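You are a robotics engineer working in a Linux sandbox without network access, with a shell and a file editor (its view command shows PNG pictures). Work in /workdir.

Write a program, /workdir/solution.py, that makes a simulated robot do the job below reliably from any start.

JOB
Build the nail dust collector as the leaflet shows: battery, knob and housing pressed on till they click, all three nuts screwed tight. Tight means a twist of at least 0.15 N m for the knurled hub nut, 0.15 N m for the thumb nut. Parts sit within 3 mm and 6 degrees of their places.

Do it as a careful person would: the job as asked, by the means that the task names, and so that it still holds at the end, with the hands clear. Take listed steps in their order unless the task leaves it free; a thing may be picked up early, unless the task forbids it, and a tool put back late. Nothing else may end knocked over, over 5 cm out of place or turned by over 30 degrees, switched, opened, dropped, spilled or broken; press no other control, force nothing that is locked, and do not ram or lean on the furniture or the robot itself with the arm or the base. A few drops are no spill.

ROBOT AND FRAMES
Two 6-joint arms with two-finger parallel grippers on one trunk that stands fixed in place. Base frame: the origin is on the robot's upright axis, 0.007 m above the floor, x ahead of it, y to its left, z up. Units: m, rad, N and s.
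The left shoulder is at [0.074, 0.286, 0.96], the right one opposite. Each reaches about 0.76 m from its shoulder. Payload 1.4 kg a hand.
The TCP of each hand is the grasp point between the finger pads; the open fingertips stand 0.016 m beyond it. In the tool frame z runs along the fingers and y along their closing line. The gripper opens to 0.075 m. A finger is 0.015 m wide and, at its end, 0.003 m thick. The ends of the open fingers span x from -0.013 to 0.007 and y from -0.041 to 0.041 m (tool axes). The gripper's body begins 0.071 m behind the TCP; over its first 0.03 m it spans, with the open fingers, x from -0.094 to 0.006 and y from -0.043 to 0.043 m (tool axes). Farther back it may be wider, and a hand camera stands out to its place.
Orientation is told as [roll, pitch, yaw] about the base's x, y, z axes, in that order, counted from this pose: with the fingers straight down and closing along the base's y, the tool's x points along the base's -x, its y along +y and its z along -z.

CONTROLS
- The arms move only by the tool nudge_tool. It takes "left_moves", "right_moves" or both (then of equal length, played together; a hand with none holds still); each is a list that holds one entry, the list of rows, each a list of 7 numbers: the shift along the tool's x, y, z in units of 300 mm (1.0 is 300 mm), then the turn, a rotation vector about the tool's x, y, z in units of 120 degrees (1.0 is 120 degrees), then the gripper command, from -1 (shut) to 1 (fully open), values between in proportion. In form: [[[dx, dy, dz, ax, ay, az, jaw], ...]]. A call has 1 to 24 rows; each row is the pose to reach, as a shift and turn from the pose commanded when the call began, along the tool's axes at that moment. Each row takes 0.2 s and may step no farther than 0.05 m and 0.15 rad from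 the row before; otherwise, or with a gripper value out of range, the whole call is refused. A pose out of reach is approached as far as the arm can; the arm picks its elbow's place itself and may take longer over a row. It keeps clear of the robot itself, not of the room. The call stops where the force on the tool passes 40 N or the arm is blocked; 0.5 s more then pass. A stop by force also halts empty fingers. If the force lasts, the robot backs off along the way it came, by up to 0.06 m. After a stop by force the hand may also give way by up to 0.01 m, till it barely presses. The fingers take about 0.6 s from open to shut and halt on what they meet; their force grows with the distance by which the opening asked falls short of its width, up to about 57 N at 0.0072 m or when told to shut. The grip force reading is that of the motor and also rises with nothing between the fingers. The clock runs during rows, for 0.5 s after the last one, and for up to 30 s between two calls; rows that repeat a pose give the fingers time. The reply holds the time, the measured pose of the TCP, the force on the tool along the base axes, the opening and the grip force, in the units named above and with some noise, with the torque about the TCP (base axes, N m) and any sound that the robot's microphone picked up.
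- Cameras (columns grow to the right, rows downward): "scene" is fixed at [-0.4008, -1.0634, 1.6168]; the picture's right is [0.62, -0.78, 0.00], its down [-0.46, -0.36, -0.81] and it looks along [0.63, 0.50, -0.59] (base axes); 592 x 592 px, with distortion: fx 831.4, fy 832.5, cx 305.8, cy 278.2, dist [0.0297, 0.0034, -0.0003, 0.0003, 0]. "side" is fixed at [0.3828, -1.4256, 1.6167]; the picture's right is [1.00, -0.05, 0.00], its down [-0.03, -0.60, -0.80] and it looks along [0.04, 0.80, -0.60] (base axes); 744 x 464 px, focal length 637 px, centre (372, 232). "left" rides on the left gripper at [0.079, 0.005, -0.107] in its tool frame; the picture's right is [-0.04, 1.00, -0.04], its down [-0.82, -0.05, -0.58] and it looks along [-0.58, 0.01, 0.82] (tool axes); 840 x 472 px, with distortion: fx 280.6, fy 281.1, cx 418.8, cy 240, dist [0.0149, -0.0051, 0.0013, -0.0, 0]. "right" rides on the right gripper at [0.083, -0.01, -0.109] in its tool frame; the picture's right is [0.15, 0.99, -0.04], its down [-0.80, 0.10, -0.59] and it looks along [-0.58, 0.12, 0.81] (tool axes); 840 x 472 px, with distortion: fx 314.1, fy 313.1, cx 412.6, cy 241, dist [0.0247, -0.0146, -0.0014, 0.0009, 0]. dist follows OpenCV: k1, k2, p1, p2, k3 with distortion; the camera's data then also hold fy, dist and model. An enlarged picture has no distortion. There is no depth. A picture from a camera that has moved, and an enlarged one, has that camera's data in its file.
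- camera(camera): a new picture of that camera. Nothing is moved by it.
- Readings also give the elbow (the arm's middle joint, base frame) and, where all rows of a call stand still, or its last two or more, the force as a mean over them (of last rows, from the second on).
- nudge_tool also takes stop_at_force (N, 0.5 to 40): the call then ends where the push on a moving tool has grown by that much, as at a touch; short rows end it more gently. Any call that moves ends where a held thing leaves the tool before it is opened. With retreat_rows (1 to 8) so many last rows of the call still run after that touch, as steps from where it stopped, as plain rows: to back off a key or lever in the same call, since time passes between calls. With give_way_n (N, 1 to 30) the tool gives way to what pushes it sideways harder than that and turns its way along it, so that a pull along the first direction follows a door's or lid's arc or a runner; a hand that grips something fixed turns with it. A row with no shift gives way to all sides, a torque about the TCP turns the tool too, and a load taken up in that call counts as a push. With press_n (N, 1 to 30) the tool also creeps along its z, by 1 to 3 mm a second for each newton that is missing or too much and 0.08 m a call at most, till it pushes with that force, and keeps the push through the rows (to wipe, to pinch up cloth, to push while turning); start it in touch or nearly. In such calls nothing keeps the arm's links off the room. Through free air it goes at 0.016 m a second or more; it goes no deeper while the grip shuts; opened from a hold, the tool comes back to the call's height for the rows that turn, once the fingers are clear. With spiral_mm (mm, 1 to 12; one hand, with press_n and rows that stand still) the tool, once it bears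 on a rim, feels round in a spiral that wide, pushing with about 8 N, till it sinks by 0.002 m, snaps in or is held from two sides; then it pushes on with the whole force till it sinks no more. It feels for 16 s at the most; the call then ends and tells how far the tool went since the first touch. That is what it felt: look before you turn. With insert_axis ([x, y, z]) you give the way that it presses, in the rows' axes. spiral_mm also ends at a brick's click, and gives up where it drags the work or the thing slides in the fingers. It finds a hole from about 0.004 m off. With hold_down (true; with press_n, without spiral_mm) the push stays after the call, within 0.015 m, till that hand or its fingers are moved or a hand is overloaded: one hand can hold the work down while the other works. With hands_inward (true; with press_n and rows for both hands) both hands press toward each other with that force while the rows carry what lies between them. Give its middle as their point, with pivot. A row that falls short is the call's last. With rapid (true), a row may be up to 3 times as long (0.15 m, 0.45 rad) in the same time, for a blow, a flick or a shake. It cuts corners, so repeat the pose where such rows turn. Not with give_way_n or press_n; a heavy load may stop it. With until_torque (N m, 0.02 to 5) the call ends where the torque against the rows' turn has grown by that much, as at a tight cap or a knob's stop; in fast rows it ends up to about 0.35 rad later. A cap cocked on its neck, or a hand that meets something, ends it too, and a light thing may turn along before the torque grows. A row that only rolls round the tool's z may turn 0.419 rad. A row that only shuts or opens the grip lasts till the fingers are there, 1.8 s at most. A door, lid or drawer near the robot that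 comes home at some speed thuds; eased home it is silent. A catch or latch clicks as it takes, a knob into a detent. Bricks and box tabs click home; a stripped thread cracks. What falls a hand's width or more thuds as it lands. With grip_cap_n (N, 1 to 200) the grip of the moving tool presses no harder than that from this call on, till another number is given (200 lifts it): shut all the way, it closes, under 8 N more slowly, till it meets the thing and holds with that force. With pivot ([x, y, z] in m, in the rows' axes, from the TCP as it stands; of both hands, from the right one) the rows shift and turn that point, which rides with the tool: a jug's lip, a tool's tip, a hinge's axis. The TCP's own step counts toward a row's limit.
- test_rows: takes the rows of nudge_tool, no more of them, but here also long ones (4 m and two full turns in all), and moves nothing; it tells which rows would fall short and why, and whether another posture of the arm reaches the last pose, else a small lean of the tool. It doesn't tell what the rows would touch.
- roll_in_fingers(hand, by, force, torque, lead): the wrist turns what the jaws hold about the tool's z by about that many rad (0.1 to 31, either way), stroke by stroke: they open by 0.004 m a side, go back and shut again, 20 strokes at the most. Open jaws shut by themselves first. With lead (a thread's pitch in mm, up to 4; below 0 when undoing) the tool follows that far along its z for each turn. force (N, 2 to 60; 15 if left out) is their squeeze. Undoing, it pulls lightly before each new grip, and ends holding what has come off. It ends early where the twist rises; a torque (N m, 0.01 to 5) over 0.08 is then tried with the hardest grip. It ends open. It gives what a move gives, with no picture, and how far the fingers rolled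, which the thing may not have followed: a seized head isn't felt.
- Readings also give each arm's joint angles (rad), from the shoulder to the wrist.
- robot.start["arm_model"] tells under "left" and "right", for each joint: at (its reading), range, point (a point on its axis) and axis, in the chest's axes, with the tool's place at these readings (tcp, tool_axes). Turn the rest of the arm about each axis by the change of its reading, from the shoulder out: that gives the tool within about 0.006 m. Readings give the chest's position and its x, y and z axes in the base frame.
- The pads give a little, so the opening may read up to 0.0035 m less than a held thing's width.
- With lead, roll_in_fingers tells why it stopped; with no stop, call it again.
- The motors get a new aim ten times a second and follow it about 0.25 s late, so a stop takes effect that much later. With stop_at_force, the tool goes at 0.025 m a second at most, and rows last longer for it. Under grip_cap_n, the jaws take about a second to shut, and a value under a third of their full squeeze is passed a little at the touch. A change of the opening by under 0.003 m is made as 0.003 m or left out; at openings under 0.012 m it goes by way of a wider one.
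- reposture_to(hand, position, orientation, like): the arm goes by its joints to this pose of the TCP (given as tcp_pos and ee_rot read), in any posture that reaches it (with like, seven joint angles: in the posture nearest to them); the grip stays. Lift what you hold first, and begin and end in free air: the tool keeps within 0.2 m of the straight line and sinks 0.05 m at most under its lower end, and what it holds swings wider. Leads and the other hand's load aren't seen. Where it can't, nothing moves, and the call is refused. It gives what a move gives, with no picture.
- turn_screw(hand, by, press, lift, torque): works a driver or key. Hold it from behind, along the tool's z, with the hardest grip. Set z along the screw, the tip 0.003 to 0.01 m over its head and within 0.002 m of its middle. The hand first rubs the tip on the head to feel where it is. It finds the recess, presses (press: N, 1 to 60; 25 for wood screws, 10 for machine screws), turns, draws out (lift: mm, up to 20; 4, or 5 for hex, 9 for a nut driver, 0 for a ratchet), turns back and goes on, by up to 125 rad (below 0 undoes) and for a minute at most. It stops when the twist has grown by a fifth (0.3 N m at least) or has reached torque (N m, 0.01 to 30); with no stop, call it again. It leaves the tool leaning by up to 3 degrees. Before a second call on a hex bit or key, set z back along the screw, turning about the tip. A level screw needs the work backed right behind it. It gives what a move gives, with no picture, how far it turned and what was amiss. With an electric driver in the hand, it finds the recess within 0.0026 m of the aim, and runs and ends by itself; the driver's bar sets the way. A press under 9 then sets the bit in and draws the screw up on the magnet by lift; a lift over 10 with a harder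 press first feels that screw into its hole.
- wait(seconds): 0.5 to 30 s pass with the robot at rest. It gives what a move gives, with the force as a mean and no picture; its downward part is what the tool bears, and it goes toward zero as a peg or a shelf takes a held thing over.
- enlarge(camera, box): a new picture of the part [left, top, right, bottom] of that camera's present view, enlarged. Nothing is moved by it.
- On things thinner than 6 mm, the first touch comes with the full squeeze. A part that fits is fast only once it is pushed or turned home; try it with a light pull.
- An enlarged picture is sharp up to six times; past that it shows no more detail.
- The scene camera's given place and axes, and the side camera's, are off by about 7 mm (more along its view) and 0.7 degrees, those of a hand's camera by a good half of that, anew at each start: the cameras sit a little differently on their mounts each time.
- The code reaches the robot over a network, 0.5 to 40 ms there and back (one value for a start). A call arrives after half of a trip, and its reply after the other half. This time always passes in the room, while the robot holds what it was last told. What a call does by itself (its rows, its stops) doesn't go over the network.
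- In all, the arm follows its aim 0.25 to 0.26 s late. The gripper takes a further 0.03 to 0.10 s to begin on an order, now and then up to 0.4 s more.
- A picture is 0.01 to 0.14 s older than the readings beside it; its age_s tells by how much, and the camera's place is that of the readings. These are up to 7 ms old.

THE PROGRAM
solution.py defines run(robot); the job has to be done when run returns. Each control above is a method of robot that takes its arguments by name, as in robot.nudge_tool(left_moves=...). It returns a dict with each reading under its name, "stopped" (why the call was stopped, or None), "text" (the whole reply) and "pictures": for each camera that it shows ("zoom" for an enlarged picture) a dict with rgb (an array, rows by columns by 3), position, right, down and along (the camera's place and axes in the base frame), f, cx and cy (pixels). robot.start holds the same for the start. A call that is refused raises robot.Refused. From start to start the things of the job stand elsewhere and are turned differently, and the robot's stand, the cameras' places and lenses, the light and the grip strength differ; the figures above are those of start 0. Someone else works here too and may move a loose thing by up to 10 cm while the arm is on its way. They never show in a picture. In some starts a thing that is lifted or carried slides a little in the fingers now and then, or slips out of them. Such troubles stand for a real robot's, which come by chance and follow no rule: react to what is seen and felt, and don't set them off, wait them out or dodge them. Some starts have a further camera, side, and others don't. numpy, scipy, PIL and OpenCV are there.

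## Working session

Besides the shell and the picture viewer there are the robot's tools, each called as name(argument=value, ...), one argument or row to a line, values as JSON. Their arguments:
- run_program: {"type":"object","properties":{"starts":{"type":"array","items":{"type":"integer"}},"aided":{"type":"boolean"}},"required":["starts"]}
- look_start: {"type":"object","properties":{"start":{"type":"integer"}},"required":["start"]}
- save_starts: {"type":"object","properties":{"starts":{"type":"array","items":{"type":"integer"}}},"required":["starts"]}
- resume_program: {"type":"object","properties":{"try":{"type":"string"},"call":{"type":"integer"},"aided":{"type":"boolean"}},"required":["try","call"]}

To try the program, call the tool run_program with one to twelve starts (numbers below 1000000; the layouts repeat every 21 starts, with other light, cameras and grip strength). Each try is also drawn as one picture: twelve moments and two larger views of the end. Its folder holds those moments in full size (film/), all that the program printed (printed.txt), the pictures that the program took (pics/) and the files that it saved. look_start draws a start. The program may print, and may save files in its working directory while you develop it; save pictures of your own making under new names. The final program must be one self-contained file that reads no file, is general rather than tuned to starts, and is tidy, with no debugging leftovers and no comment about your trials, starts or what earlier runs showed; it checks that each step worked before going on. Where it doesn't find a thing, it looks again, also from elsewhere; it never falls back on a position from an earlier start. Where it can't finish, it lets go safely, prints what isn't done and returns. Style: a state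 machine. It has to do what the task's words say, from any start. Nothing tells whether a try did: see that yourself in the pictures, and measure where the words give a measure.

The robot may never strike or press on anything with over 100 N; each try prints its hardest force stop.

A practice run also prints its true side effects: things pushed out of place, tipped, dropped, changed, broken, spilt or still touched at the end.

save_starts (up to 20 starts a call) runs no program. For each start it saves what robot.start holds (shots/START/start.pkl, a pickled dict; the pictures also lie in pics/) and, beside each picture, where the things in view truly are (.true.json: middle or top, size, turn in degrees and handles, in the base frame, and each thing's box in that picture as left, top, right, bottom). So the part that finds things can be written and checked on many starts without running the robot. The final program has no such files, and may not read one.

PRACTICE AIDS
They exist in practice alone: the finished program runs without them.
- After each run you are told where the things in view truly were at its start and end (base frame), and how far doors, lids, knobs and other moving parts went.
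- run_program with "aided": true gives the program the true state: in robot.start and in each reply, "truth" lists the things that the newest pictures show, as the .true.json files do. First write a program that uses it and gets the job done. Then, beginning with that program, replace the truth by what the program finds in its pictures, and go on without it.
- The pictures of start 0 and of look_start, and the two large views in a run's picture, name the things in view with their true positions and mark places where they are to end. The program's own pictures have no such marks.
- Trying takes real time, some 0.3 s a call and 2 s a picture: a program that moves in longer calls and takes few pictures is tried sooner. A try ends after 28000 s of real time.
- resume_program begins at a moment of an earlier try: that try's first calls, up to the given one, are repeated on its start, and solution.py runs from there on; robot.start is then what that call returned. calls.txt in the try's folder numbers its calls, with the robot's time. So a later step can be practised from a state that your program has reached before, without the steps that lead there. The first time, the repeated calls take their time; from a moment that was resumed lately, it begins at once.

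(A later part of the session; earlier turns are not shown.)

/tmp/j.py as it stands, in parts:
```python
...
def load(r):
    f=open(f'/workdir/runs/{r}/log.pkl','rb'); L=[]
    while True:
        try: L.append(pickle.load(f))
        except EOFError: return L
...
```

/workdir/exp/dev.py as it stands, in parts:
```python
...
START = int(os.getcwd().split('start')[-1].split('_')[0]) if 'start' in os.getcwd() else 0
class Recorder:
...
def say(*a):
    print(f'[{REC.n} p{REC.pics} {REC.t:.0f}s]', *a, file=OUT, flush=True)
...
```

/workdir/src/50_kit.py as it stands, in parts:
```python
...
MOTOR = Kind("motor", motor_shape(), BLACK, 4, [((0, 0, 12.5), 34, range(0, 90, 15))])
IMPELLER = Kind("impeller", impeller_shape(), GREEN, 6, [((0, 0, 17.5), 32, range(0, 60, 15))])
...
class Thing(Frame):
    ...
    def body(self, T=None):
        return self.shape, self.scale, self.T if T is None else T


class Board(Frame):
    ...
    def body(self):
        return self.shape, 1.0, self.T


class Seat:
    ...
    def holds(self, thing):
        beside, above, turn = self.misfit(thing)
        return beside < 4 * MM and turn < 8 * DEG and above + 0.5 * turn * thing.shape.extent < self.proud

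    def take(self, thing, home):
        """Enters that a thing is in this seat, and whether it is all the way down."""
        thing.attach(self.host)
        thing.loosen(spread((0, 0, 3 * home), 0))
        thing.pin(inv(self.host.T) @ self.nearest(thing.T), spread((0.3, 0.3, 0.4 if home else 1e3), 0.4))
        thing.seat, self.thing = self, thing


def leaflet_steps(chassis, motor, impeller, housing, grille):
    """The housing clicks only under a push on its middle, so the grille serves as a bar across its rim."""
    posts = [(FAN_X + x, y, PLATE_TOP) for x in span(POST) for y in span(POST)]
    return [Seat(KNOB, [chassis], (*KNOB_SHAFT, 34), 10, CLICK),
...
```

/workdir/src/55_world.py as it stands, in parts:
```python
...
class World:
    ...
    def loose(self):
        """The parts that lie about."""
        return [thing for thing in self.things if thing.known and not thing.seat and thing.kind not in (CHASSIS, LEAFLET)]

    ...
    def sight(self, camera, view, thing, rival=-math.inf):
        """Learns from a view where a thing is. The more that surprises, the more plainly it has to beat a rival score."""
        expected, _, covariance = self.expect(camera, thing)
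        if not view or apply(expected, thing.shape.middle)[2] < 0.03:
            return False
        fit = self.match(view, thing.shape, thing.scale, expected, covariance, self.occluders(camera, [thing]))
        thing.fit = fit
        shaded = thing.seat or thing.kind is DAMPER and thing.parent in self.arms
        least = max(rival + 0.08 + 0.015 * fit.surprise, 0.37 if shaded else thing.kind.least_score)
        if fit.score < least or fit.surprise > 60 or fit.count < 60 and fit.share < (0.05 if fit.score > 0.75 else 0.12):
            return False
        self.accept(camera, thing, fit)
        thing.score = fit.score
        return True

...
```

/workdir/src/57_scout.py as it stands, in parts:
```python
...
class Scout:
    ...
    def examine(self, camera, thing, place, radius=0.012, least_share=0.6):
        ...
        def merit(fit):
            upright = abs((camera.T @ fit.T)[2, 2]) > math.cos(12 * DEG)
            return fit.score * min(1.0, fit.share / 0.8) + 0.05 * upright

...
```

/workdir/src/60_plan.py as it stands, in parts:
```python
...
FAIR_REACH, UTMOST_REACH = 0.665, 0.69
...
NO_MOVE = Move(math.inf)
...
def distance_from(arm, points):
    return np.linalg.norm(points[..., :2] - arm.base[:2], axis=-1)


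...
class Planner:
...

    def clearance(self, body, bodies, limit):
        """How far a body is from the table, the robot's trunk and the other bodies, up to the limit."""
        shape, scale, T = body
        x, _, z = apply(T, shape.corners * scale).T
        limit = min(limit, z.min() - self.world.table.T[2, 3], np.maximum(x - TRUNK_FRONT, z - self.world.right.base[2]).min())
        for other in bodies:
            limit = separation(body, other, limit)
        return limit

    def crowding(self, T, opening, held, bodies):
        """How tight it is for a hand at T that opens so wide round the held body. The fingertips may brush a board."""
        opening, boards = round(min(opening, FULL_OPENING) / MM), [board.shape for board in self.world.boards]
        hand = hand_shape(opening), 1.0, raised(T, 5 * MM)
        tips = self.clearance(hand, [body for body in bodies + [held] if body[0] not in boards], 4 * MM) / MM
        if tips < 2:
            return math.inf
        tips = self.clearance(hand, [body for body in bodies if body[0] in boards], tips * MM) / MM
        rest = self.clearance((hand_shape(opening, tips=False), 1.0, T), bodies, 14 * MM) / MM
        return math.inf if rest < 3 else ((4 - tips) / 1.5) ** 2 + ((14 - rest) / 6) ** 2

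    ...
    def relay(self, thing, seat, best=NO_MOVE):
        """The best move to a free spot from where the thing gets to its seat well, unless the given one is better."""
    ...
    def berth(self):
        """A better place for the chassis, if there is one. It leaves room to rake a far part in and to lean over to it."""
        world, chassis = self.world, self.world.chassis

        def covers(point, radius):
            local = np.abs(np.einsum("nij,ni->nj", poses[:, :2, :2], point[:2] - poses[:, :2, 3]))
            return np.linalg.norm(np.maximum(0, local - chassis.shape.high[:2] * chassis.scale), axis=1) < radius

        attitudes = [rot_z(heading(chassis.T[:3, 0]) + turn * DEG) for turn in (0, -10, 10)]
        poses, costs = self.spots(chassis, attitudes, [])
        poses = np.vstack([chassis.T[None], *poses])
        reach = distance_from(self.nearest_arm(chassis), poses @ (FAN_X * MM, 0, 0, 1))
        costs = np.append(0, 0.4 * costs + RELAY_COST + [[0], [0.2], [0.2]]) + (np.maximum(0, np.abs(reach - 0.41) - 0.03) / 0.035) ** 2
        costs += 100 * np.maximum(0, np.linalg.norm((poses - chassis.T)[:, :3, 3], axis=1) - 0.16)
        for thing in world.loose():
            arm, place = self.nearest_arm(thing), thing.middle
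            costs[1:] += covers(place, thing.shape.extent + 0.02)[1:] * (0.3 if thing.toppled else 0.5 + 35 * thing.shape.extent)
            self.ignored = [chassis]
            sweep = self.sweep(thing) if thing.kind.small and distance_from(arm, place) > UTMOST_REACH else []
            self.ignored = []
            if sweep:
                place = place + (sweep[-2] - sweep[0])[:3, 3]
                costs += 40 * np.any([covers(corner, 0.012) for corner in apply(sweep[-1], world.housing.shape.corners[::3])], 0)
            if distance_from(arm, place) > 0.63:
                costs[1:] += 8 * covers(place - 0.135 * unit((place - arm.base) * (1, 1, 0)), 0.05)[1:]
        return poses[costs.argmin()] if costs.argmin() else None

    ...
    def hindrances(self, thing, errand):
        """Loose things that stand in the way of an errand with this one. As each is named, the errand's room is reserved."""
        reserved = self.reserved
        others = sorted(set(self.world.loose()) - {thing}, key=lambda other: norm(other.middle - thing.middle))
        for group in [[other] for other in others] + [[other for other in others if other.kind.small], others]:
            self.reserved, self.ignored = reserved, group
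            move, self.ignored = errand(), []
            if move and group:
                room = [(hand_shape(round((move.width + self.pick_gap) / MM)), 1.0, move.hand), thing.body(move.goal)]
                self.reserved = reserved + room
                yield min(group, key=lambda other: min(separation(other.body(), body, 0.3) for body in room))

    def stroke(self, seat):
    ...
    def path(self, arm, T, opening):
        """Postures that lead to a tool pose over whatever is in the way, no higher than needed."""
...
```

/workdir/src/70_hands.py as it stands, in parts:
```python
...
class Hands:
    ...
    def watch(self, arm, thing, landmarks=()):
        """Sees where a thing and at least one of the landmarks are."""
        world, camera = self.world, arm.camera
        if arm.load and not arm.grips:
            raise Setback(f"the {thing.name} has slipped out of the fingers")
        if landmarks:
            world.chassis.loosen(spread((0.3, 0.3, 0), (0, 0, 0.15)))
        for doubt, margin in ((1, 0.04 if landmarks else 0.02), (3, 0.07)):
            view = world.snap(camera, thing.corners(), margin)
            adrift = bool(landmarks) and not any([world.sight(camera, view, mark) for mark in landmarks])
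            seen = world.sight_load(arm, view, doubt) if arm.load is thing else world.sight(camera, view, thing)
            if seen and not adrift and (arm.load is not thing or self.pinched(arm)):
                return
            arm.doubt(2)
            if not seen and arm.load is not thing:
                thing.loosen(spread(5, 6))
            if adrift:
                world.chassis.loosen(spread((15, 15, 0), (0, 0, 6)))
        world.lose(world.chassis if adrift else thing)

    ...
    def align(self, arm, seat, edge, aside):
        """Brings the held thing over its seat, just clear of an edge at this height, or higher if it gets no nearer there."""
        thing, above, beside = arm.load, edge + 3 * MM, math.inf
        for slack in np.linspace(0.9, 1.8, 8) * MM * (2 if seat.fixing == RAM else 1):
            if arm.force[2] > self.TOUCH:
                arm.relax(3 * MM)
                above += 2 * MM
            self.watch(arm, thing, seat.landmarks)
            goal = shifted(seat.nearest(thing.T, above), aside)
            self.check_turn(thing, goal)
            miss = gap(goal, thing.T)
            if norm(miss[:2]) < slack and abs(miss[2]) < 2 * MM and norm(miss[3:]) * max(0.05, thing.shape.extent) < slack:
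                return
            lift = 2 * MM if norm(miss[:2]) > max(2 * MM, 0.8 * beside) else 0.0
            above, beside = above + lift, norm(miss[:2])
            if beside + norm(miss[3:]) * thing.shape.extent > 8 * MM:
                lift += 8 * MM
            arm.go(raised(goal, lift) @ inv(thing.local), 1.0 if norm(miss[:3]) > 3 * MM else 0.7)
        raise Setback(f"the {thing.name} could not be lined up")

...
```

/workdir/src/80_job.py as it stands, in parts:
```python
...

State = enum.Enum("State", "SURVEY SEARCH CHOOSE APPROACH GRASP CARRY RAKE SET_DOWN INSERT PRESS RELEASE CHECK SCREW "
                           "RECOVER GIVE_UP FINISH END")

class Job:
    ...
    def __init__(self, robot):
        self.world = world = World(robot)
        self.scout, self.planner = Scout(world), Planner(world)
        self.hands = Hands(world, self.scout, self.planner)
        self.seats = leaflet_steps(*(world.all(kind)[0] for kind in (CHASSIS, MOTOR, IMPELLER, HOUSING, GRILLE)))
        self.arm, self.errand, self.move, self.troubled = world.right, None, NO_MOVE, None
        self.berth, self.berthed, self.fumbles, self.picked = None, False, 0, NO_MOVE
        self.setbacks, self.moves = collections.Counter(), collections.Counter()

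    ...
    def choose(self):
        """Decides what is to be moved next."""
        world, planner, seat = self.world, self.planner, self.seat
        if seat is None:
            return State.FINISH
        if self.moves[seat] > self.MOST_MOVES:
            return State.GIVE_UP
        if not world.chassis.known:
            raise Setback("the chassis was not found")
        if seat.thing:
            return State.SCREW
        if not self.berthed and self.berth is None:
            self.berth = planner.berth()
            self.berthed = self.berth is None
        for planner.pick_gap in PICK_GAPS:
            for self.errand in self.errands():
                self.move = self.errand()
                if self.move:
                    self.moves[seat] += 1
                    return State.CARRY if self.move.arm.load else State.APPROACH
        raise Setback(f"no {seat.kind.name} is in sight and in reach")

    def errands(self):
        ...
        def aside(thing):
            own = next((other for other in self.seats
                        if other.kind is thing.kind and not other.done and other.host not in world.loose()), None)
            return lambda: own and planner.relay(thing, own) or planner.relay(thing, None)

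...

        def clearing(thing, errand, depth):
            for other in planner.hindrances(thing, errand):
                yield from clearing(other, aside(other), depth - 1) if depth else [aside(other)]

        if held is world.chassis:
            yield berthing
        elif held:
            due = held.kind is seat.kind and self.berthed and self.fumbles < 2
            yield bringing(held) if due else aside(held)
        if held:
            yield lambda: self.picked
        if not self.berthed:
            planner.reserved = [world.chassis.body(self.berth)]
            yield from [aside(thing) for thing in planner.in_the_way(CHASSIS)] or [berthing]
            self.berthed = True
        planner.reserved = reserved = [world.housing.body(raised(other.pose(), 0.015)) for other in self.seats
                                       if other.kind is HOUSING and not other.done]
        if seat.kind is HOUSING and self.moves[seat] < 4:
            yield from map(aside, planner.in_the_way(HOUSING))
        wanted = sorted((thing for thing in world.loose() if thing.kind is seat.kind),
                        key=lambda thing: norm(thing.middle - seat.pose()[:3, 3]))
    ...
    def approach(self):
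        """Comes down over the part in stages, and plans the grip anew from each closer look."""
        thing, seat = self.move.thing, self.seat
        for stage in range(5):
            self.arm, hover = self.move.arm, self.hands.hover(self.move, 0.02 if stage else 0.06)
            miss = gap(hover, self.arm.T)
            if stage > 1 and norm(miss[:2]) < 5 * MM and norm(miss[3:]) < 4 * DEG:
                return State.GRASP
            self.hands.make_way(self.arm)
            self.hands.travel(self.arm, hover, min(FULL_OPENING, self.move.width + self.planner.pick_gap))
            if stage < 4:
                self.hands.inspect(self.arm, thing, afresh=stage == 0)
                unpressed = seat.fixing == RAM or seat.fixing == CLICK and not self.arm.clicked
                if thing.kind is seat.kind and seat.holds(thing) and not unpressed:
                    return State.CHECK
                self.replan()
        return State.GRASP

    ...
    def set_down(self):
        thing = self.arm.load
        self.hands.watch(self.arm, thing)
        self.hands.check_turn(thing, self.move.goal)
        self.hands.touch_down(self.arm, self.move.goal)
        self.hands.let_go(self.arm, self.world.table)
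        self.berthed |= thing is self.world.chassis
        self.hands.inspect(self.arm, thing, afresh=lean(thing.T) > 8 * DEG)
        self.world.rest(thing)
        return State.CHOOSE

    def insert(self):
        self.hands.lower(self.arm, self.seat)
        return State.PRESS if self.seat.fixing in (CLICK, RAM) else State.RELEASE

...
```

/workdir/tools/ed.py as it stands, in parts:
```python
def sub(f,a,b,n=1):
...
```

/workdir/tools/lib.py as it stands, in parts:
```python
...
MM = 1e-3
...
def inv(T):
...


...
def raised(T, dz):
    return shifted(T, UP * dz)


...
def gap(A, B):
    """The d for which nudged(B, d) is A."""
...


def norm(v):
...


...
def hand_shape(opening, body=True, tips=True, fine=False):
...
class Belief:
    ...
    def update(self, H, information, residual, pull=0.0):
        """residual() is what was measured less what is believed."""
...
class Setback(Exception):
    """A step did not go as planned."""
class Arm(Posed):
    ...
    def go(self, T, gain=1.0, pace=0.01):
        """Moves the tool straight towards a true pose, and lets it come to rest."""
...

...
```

View /tmp/m.png

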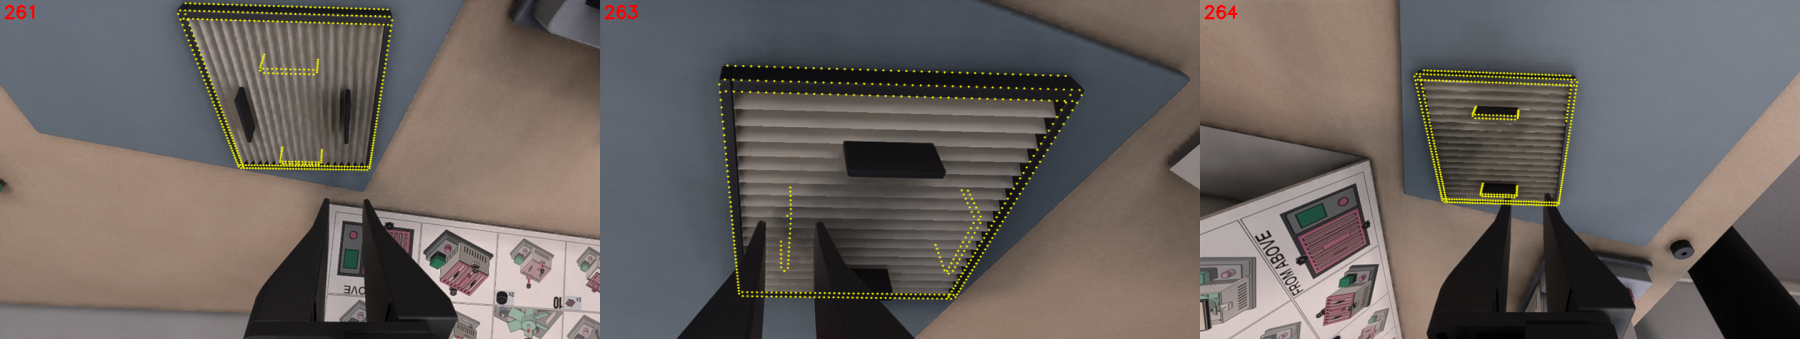

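```bash
cd /workdir && cp -r src src_v3 && python - <<'E'
import sys; sys.path.insert(0,'tools')
from ed import *
f='src/57_scout.py'
sub(f,"min(1.0, fit.share / 0.8) + 0.05","min(1.0, fit.share / (0.8 if thing.kind.small else 0.6)) + 0.05")
f='src/55_world.py'
sub(f,'''        """Learns from a view where a thing is. The more that surprises, the more plainly it has to beat a rival score."""''',
'''        """Learns from a view where a thing is. Tells whether it was seen, or None if too little of it shows.
        The more its pose surprises, the more plainly that has to beat a rival score."""''')
sub(f,'''        if fit.score < least or fit.surprise > 60 or fit.count < 60 and fit.share < (0.05 if fit.score > 0.75 else 0.12):
            return False
''','''        if fit.score < least or fit.surprise > 60:
            return False
        if fit.count < 60 and fit.share < (0.05 if fit.score > 0.75 else 0.12):
            return None
''')
f='src/70_hands.py'
sub(f,'''            adrift = bool(landmarks) and not any([world.sight(camera, view, mark) for mark in landmarks])
''','''            marks = [world.sight(camera, view, mark) for mark in landmarks]
            adrift = False in marks and True not in marks
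''')
sub(f,"thing, above, beside = arm.load, edge + 3 * MM, math.inf","thing, above, beside, miss = arm.load, edge + 3 * MM, math.inf, np.zeros(6)")
sub(f,'''            miss = gap(goal, thing.T)
            if norm(miss[:2]) < slack''','''            last, miss = miss[:2], gap(goal, thing.T)
            if norm(miss[:2]) < slack''')
sub(f,'''            arm.go(raised(goal, lift) @ inv(thing.local), 1.0 if norm(miss[:3]) > 3 * MM else 0.7)''',
'''            overshot = miss[:2] @ last < -0.4 * last @ last
            arm.go(raised(goal, lift) @ inv(thing.local), 0.5 if overshot else 1.0 if norm(miss[:3]) > 3 * MM else 0.7)''')
f='src/60_plan.py'
sub(f,'''        hand = hand_shape(opening), 1.0, raised(T, 5 * MM)
        tips = self.clearance(hand, [body''','''        high, low = ((hand_shape(opening), 1.0, raised(T, dz * MM)) for dz in (5, 2.5))
        tips = self.clearance(high, [body''')
sub(f,"tips = self.clearance(hand, [body for body in bodies if body[0] in boards]","tips = self.clearance(low, [body for body in bodies if body[0] in boards]")
f='src/50_kit.py'
sub(f,'''        thing.seat, self.thing = self, thing
''','''        thing.seat, self.thing = self, thing

    def vacate(self):
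        self.thing.seat = None
        self.thing, self.done = None, False
''')
f='src/80_job.py'
sub(f,'''CHOOSE APPROACH GRASP CARRY RAKE SET_DOWN INSERT PRESS RELEASE CHECK SCREW "
                           "RECOVER''','''CHOOSE UNCOVER APPROACH GRASP CARRY RAKE SET_DOWN INSERT PRESS RELEASE "
                           "CHECK SCREW RECOVER''')
sub(f,"self.berth, self.berthed, self.fumbles, self.picked = None, False, 0, NO_MOVE","self.berth, self.berthed, self.fumbles, self.picked, self.to_put_aside = None, False, 0, NO_MOVE, []")
sub(f,'''        raise Setback(f"no {seat.kind.name} is in sight and in reach")
''','''        return State.UNCOVER

    def uncover(self):
        """Takes back the last steps, if that frees a part that has fallen in under the fan."""
        planner, kind, self.to_put_aside = self.planner, self.seat.kind, []
        done = [seat for seat in reversed(self.seats) if seat.done]
        steps = list(itertools.takewhile(lambda seat: seat.kind in (IMPELLER, MOTOR), done))
        buried = [thing for thing in self.world.loose() if thing.kind is kind and kind.small]
        for count, thing in itertools.product(range(1, len(steps) + 1), buried):
            covers = [seat.thing for seat in steps[:count]]
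            if planner.without(covers, lambda: planner.relay(thing, None)):
                self.to_put_aside = covers + [thing]
                for seat in steps[:count]:
                    seat.vacate()
                return State.CHOOSE
        raise Setback(f"no {kind.name} is in sight and in reach")
''')
sub(f,"due = held.kind is seat.kind and self.berthed and self.fumbles < 2","due = held.kind is seat.kind and self.berthed and self.fumbles < 2 and not self.to_put_aside")
sub(f,'''        if not self.berthed:
            planner.reserved = [world''','''        if self.to_put_aside:
            yield aside(self.to_put_aside[0])
            return
        if not self.berthed:
            planner.reserved = [world''')
sub(f,"if thing.kind is seat.kind and seat.holds(thing) and not unpressed:","if thing.kind is seat.kind and seat.holds(thing) and not (unpressed or self.to_put_aside):")
sub(f,'''        self.berthed |= thing is self.world.chassis
''','''        self.berthed |= thing is self.world.chassis
        self.to_put_aside = [other for other in self.to_put_aside if other is not thing]
''')
f='src/60_plan.py'
sub(f,'''    def clearance(self, body, bodies, limit):''','''    def without(self, things, plan):
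        """What a plan would give if these things were not there."""
        self.ignored = things
        try:
            return plan()
        finally:
            self.ignored = []

    def clearance(self, body, bodies, limit):''')
sub(f,'''            self.ignored = [chassis]
            sweep = self.sweep(thing) if thing.kind.small and distance_from(arm, place) > UTMOST_REACH else []
            self.ignored = []
''','''            too_far = thing.kind.small and distance_from(arm, place) > UTMOST_REACH
            sweep = too_far and self.without([chassis], lambda: self.sweep(thing))
''')
sub(f,'''            self.reserved, self.ignored = reserved, group
            move, self.ignored = errand(), []
''','''            self.reserved = reserved
            move = self.without(group, errand)
''')
E
cat tools/replay.py; grep -n "" runs/026_start252/calls.txt | sed -n '592,610p' | cut -c1-100
```

```text
"""replay.py solution_file run_dir last_call: dumps every sight's inputs to /tmp/sights/run.pkl"""
import sys,os,pickle,cv2,importlib.util; sys.path.insert(0,'/workdir/tools'); import rlog
def run(sol,d,last,hook=None):
    spec=importlib.util.spec_from_file_location('sol',sol); S=importlib.util.module_from_spec(spec); spec.loader.exec_module(S)
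    L=rlog.load(d)
    def full(r):
        r=dict(r); r['pictures']={k:dict(p,rgb=cv2.imread(p['file'])[...,::-1]) for k,p in r['pictures'].items()}
        for p in r['pictures'].values(): p.pop('read')
        return r
    class R:
        start=full(L[0][2]); Refused=RuntimeError; i=0
        def __getattr__(s,name):
            def f(**kw):
                R.i+=1
                if R.i>min(last,len(L)-1) or L[R.i][0]!=name: print('stop at',R.i); raise S.Quit
                return full(L[R.i][2])
            return f
    os.makedirs('/tmp/rp/'+d,exist_ok=True); os.chdir('/tmp/rp/'+d)
    if hook: hook(S)
    S.run(R()); return S
if __name__=='__main__':
    out=[]
    def hook(S):
        @S.wrapm(S.World,'sight')
        def _(f,self,camera,view,thing,*a):
            e,_,c=self.expect(camera,thing); names={id(t.shape):t.name for t in self.things}; back=S.inv(camera.T)
            others=[(names[id(s)],sc,back@T) for s,sc,T in self.bodies([thing]) if id(s) in names]+[((round(a.width*1e3),a.camera is not camera),1.,back@a.T) for a in self.arms]
            ok=f(self,camera,view,thing,*a)
            if thing.fit: out.append(dict(p=S.REC.pics,name=thing.name,scale=thing.scale,e=e,c=c,others=others,held=thing.parent is camera.parent,ok=ok,score=thing.fit.score,truth=S.truth_of(thing),cam=camera.T))
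            return ok
    run(os.path.abspath(sys.argv[1]),sys.argv[2],int(sys.argv[3]),hook); os.makedirs('/tmp/sights',exist_ok=True); pickle.dump(out,open(f'/tmp/sights/{sys.argv[2]}.pkl','wb'))
592:592 660.6 s nudge_tool
593:593 660.6 s enlarge
594:594 663.4 s nudge_tool
595:595 664.9 s wait
596:596 665.9 s nudge_tool
597:597 667.0 s nudge_tool
598:598 669.3 s nudge_tool
599:599 669.4 s enlarge
600:600 669.4 s enlarge
601:601 669.5 s enlarge
602:602 669.5 s enlarge
603:603 671.6 s enlarge
604:604 675.4 s nudge_tool
605:605 675.4 s enlarge
606:606 675.9 s enlarge
607:607 676.2 s enlarge
608:608 679.2 s wait
609:609 680.2 s nudge_tool
610:610 681.5 s nudge_tool
```

```bash
cd /workdir && cat > tools/freeze.py <<'E'
"""freeze.py RUN_START call: the program's state after that call, for exp/thaw.py"""
import sys,pickle; sys.path.insert(0,'/workdir/tools')
import rp
S=rp.go(sys.argv[1],int(sys.argv[2])); J=S.JOB; J.errand=None; J.troubled=None
names={id(v):k for k,v in S.__dict__.items() if isinstance(v,(S.Kind,)) or isinstance(v,type) and v.__module__=='sol'}
names.update({id(v.shape):k+'.shape' for k,v in S.__dict__.items() if isinstance(v,S.Kind)}); names[id(S.REC)]='REC'
class P(pickle.Pickler):
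    def persistent_id(s,o): return names.get(id(o))
sys.setrecursionlimit(10000)
P(open(f'/workdir/exp/frozen{sys.argv[1].split("_")[1]}.pkl','wb')).dump(J)
E
cat > exp/thaw.py <<'E'

def run(robot):
    global JOB
    Recorder(robot)
    class U(pickle.Unpickler):
        def persistent_load(s, k): return eval(k, globals())
    JOB = U(open(f'/workdir/exp/frozen{START}.pkl', 'rb')).load()
    JOB.__dict__.setdefault('to_put_aside', []); JOB.setbacks.clear()
    JOB.survey = lambda: State.RECOVER
    try: JOB.run()
    except Quit: print('quit')
    say('END', sum(s.done for s in JOB.seats), len(JOB.seats))
UPTO = 9
E
export OMP_NUM_THREADS=1; time python tools/freeze.py 026_252 607 && ./b exp/dev.py exp/thaw.py && ls -la exp/*.pkl
```

```text
CARRY: the right arm was stopped: stopped in row 18 (right hand): the held thing left the tool; the commanded pose is now the measured one
CARRY: the right arm was stopped: stopped in row 9 (right hand): the held thing left the tool; the commanded pose is now the measured one
APPROACH: no way to go on with this part
stop at 608
quit
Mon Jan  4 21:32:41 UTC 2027
-rw-r--r-- 1 agent agent 18937468 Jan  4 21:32 exp/frozen252.pkl
real	1m34.196s
user	1m30.381s
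sys	0m1.373s
```

resume_program(
  try="026_start252",
  call=607,
  aided=true,
)

```text
start 252: the program ran to its end; ended at 1064 s after 235 calls; force stops 0; side effects: none; picture: runs/027_start252/film.png
truly, at the start (base frame, m): collector chassis middle [0.565, -0.288, 0.754], turned -107.0 degrees; fan damper middle [0.756, -0.055, 0.739], turned -82.0 degrees; fan damper middle [0.556, 0.006, 0.746], turned -6.0 degrees; fan damper middle [0.554, 0.148, 0.739], turned -147.0 degrees; fan damper middle [0.421, -0.034, 0.739], turned -46.0 degrees; fan motor middle [0.448, -0.166, 0.76], turned 7.0 degrees; impeller middle [0.632, -0.132, 0.749], turned 14.0 degrees; pleated filter middle [0.545, -0.539, 0.753], turned 84.0 degrees; top grille middle [0.481, -0.704, 0.749], turned 137.0 degrees; battery pack middle [0.378, -0.294, 0.75], turned 25.0 degrees; speed knob middle [0.327, -0.73, 0.741], turned 180.0 degrees; knurled hub nut middle [0.431, -0.337, 0.739], turned -26.0 degrees; fan housing middle [0.661, 0.008, 0.784], turned 86.0 degrees; thumb nut middle [0.334, -0.645, 0.747], turned -168.0 degrees; thumb nut middle [0.35, -0.396, 0.739], turned 42.0 degrees; fan board middle [0.592, -0.03, 0.737], turned -106.0 degrees
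truly, at the end (base frame, m): collector chassis middle [0.484, -0.298, 0.754], turned -97.0 degrees; fan damper middle [0.521, -0.314, 0.75], turned -85.0 degrees; fan damper middle [0.531, -0.237, 0.75], turned -7.0 degrees; fan damper middle [0.444, -0.304, 0.75], turned -149.0 degrees; fan damper middle [0.454, -0.227, 0.75], turned -58.0 degrees; fan motor middle [0.487, -0.271, 0.778], turned -97.0 degrees; impeller middle [0.488, -0.271, 0.781], turned 38.0 degrees; pleated filter middle [0.545, -0.539, 0.753], turned 84.0 degrees; top grille middle [0.481, -0.704, 0.749], turned 137.0 degrees; battery pack middle [0.5, -0.366, 0.772], turned 82.0 degrees; speed knob middle [0.441, -0.358, 0.774], turned 149.0 degrees; knurled hub nut middle [0.487, -0.271, 0.796], turned -52.0 degrees; fan housing middle [0.564, 0.031, 0.784], turned 74.0 degrees; thumb nut middle [0.334, -0.645, 0.747], turned -168.0 degrees; thumb nut middle [0.35, -0.396, 0.739], turned 42.0 degrees; fan board middle [0.592, -0.03, 0.737], turned -106.0 degrees
quit
```

```bash
cd /workdir && ./sm 027; ./lg 027_252 0 40 'STATE|mv' | cut -c1-110 | head -50; cat src/00_geometry.py | head -30; grep -n "\.fit\b\|\.still\|self.score" src/*.py; awk 'length>130' src/*.py | wc -l; awk 'length>120' src/*.py | wc -l; wc src/*.py | tail -1; python -m pyflakes tools/lib.py 2>&1 | head
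```

```text
027_start252 L0 [235 p60 1064s] END 9 15  0.968 cpu 54 real 1179 impR~ nutR~ impR nutR~ nutR
0 p0  STATE recover hub nut 
1 p0  mv r 0 F [-2.4 0.4 0.7] w 37.0 0.1 z 0.8783 
2 p0  mv r 2 F [1.4 -0.5 0.3] w 37.0 0.0 z 0.8777 
3 p0  mv r 3 F [-1.1 0.1 1.3] w 46.1 0.1 z 0.878 
4 p0  mv r 7 F [4.4 -1.1 1.2] w 46.1 0.1 z 0.9341 
4 p0  STATE choose hub nut scale 0.969 cpu 1 real 826 
4 p0  STATE uncover hub nut 
4 p0  STATE choose impeller scale 0.969 cpu 31 real 857 
4 p0  STATE approach impeller impeller right cost 4.4 [415. -585.] r 0.45 tilt 7 w 31 
5 p0  mv r 9 F [1.7 0.0 1.0] w 46.1 0.0 z 0.866 
7 p1  mv r 4 F [0.1 -0.7 0.5] w 46.1 0.1 z 0.8264 
8 p2  STATE grasp impeller 
9 p2  mv r 5 F [0.0 0.4 0.8] w 46.1 0.1 z 0.8013 
11 p3  mv r 3 F [2.0 0.0 4.9] w 46.1 0.4 z 0.7975 
12 p3  mv r 1 F [0.6 -0.5 3.4] w 28.6 57.1 z 0.7977 
13 p3  mv r 3 F [-1.4 -0.1 -0.7] w 28.6 56.9 z 0.8247 
14 p4  STATE carry impeller impeller right cost 4.4 [415. -585.] r 0.45 tilt 7 w 29 
15 p4  mv r 13 F [-0.6 0.2 1.1] w 28.6 56.1 z 0.7917 
15 p4  STATE set_down impeller 
17 p5  mv r 4 F [1.9 -0.5 0.0] w 28.6 56.5 z 0.7739 
18 p5  mv r 1 F [0.5 0.6 0.0] w 28.6 57.4 z 0.7713 
19 p5  mv r 1 F [1.2 -0.1 0.6] w 28.6 57.4 z 0.7688 
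20 p5  mv r 1 F [0.2 -0.2 1.5] w 28.6 57.7 z 0.7656 
21 p5  mv r 1 F [0.4 -0.3 7.5] w 28.6 57.2 z 0.7648 
22 p5  mv r 2 F [-0.8 1.8 0.9] w 28.6 57.3 z 0.7656 
23 p5  mv r 3 F [0.7 0.2 1.2] w 38.4 0.3 z 0.7656 
24 p5  mv r 3 F [0.0 0.5 -2.7] w 38.4 0.0 z 0.7824 
25 p5  mv r 1 F [-0.6 0.2 -1.3] w 38.4 0.2 z 0.7828 
26 p6  STATE choose impeller scale 0.969 cpu 35 real 925 
26 p6  STATE approach impeller hub nut right cost 32.3 [443.5 -470.7] r 0.42 tilt 41 w 21 
27 p6  mv r 12 F [1.5 0.2 0.3] w 35.5 0.2 z 0.8298 
29 p7  mv r 9 F [-0.4 -0.8 0.3] w 35.5 0.0 z 0.8035 
31 p8  mv r 5 F [0.0 0.8 0.7] w 35.5 0.1 z 0.7981 
32 p9  STATE grasp impeller 
33 p9  mv r 6 F [-2.0 0.9 3.0] w 35.5 0.1 z 0.7642 
35 p10  mv r 3 F [-0.9 1.9 5.6] w 35.5 0.1 z 0.7617 
36 p10  mv r 1 F [-2.2 1.0 5.8] w 18.7 56.9 z 0.7607 
37 p10  mv r 3 F [0.1 0.8 -0.1] w 18.5 57.1 z 0.7866 
38 p11  STATE carry impeller hub nut right cost 17.6 [430. -470.9] r 0.43 tilt 10 w 18 
39 p11  mv r 18 F [2.4 -2.0 -1.8] w 18.5 57.2 z 0.8326 
40 p11  mv r 8 F [0.5 -0.9 0.3] w 18.5 57.1 z 0.7858 
40 p11  STATE set_down impeller 
"""Builds the nail dust collector with two soft arms and their hand cameras."""
import collections
import enum
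import functools
import itertools
import math

import cv2
import numpy as np
from scipy import ndimage, optimize

MM = 1e-3
DEG = math.pi / 180
UP = np.array([0.0, 0.0, 1.0])


# ---------------------------------------------------------------- geometry

def rot_x(a):
    c, s = math.cos(a), math.sin(a)
    return np.array([[1, 0, 0], [0, c, -s], [0, s, c]])


def rot_y(a):
    c, s = math.cos(a), math.sin(a)
    return np.array([[c, 0, s], [0, 1, 0], [-s, 0, c]])


def rot_z(a):
    c, s = math.cos(a), math.sin(a)
src/30_vision.py:154:        self.T, self.score, self.share, self.count = start, 0.0, 0.0, 0
src/30_vision.py:176:        self.score = float(np.average(self.matched, weights=outline.weight))
src/50_kit.py:60:        self.known, self.dropped, self.seat, self.score, self.scaled = False, False, None, 1.0, kind is not LEAFLET
src/55_world.py:145:        thing.fit = fit
src/55_world.py:163:        thing.still = still
src/55_world.py:183:        arm.fit = fit
src/57_scout.py:86:        self.fit = fit = max((fit for fit in fits if norm(middle(fit) - place) < near), key=merit, default=None)
src/57_scout.py:109:                    self.score = score
src/57_scout.py:114:        for self.score, lead in sorted(doubtful, key=lambda item: -item[0])[:thing.kind.count + 2]:
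10
40
  2439  14973 121873 total
python3.13: No module named pyflakes
```

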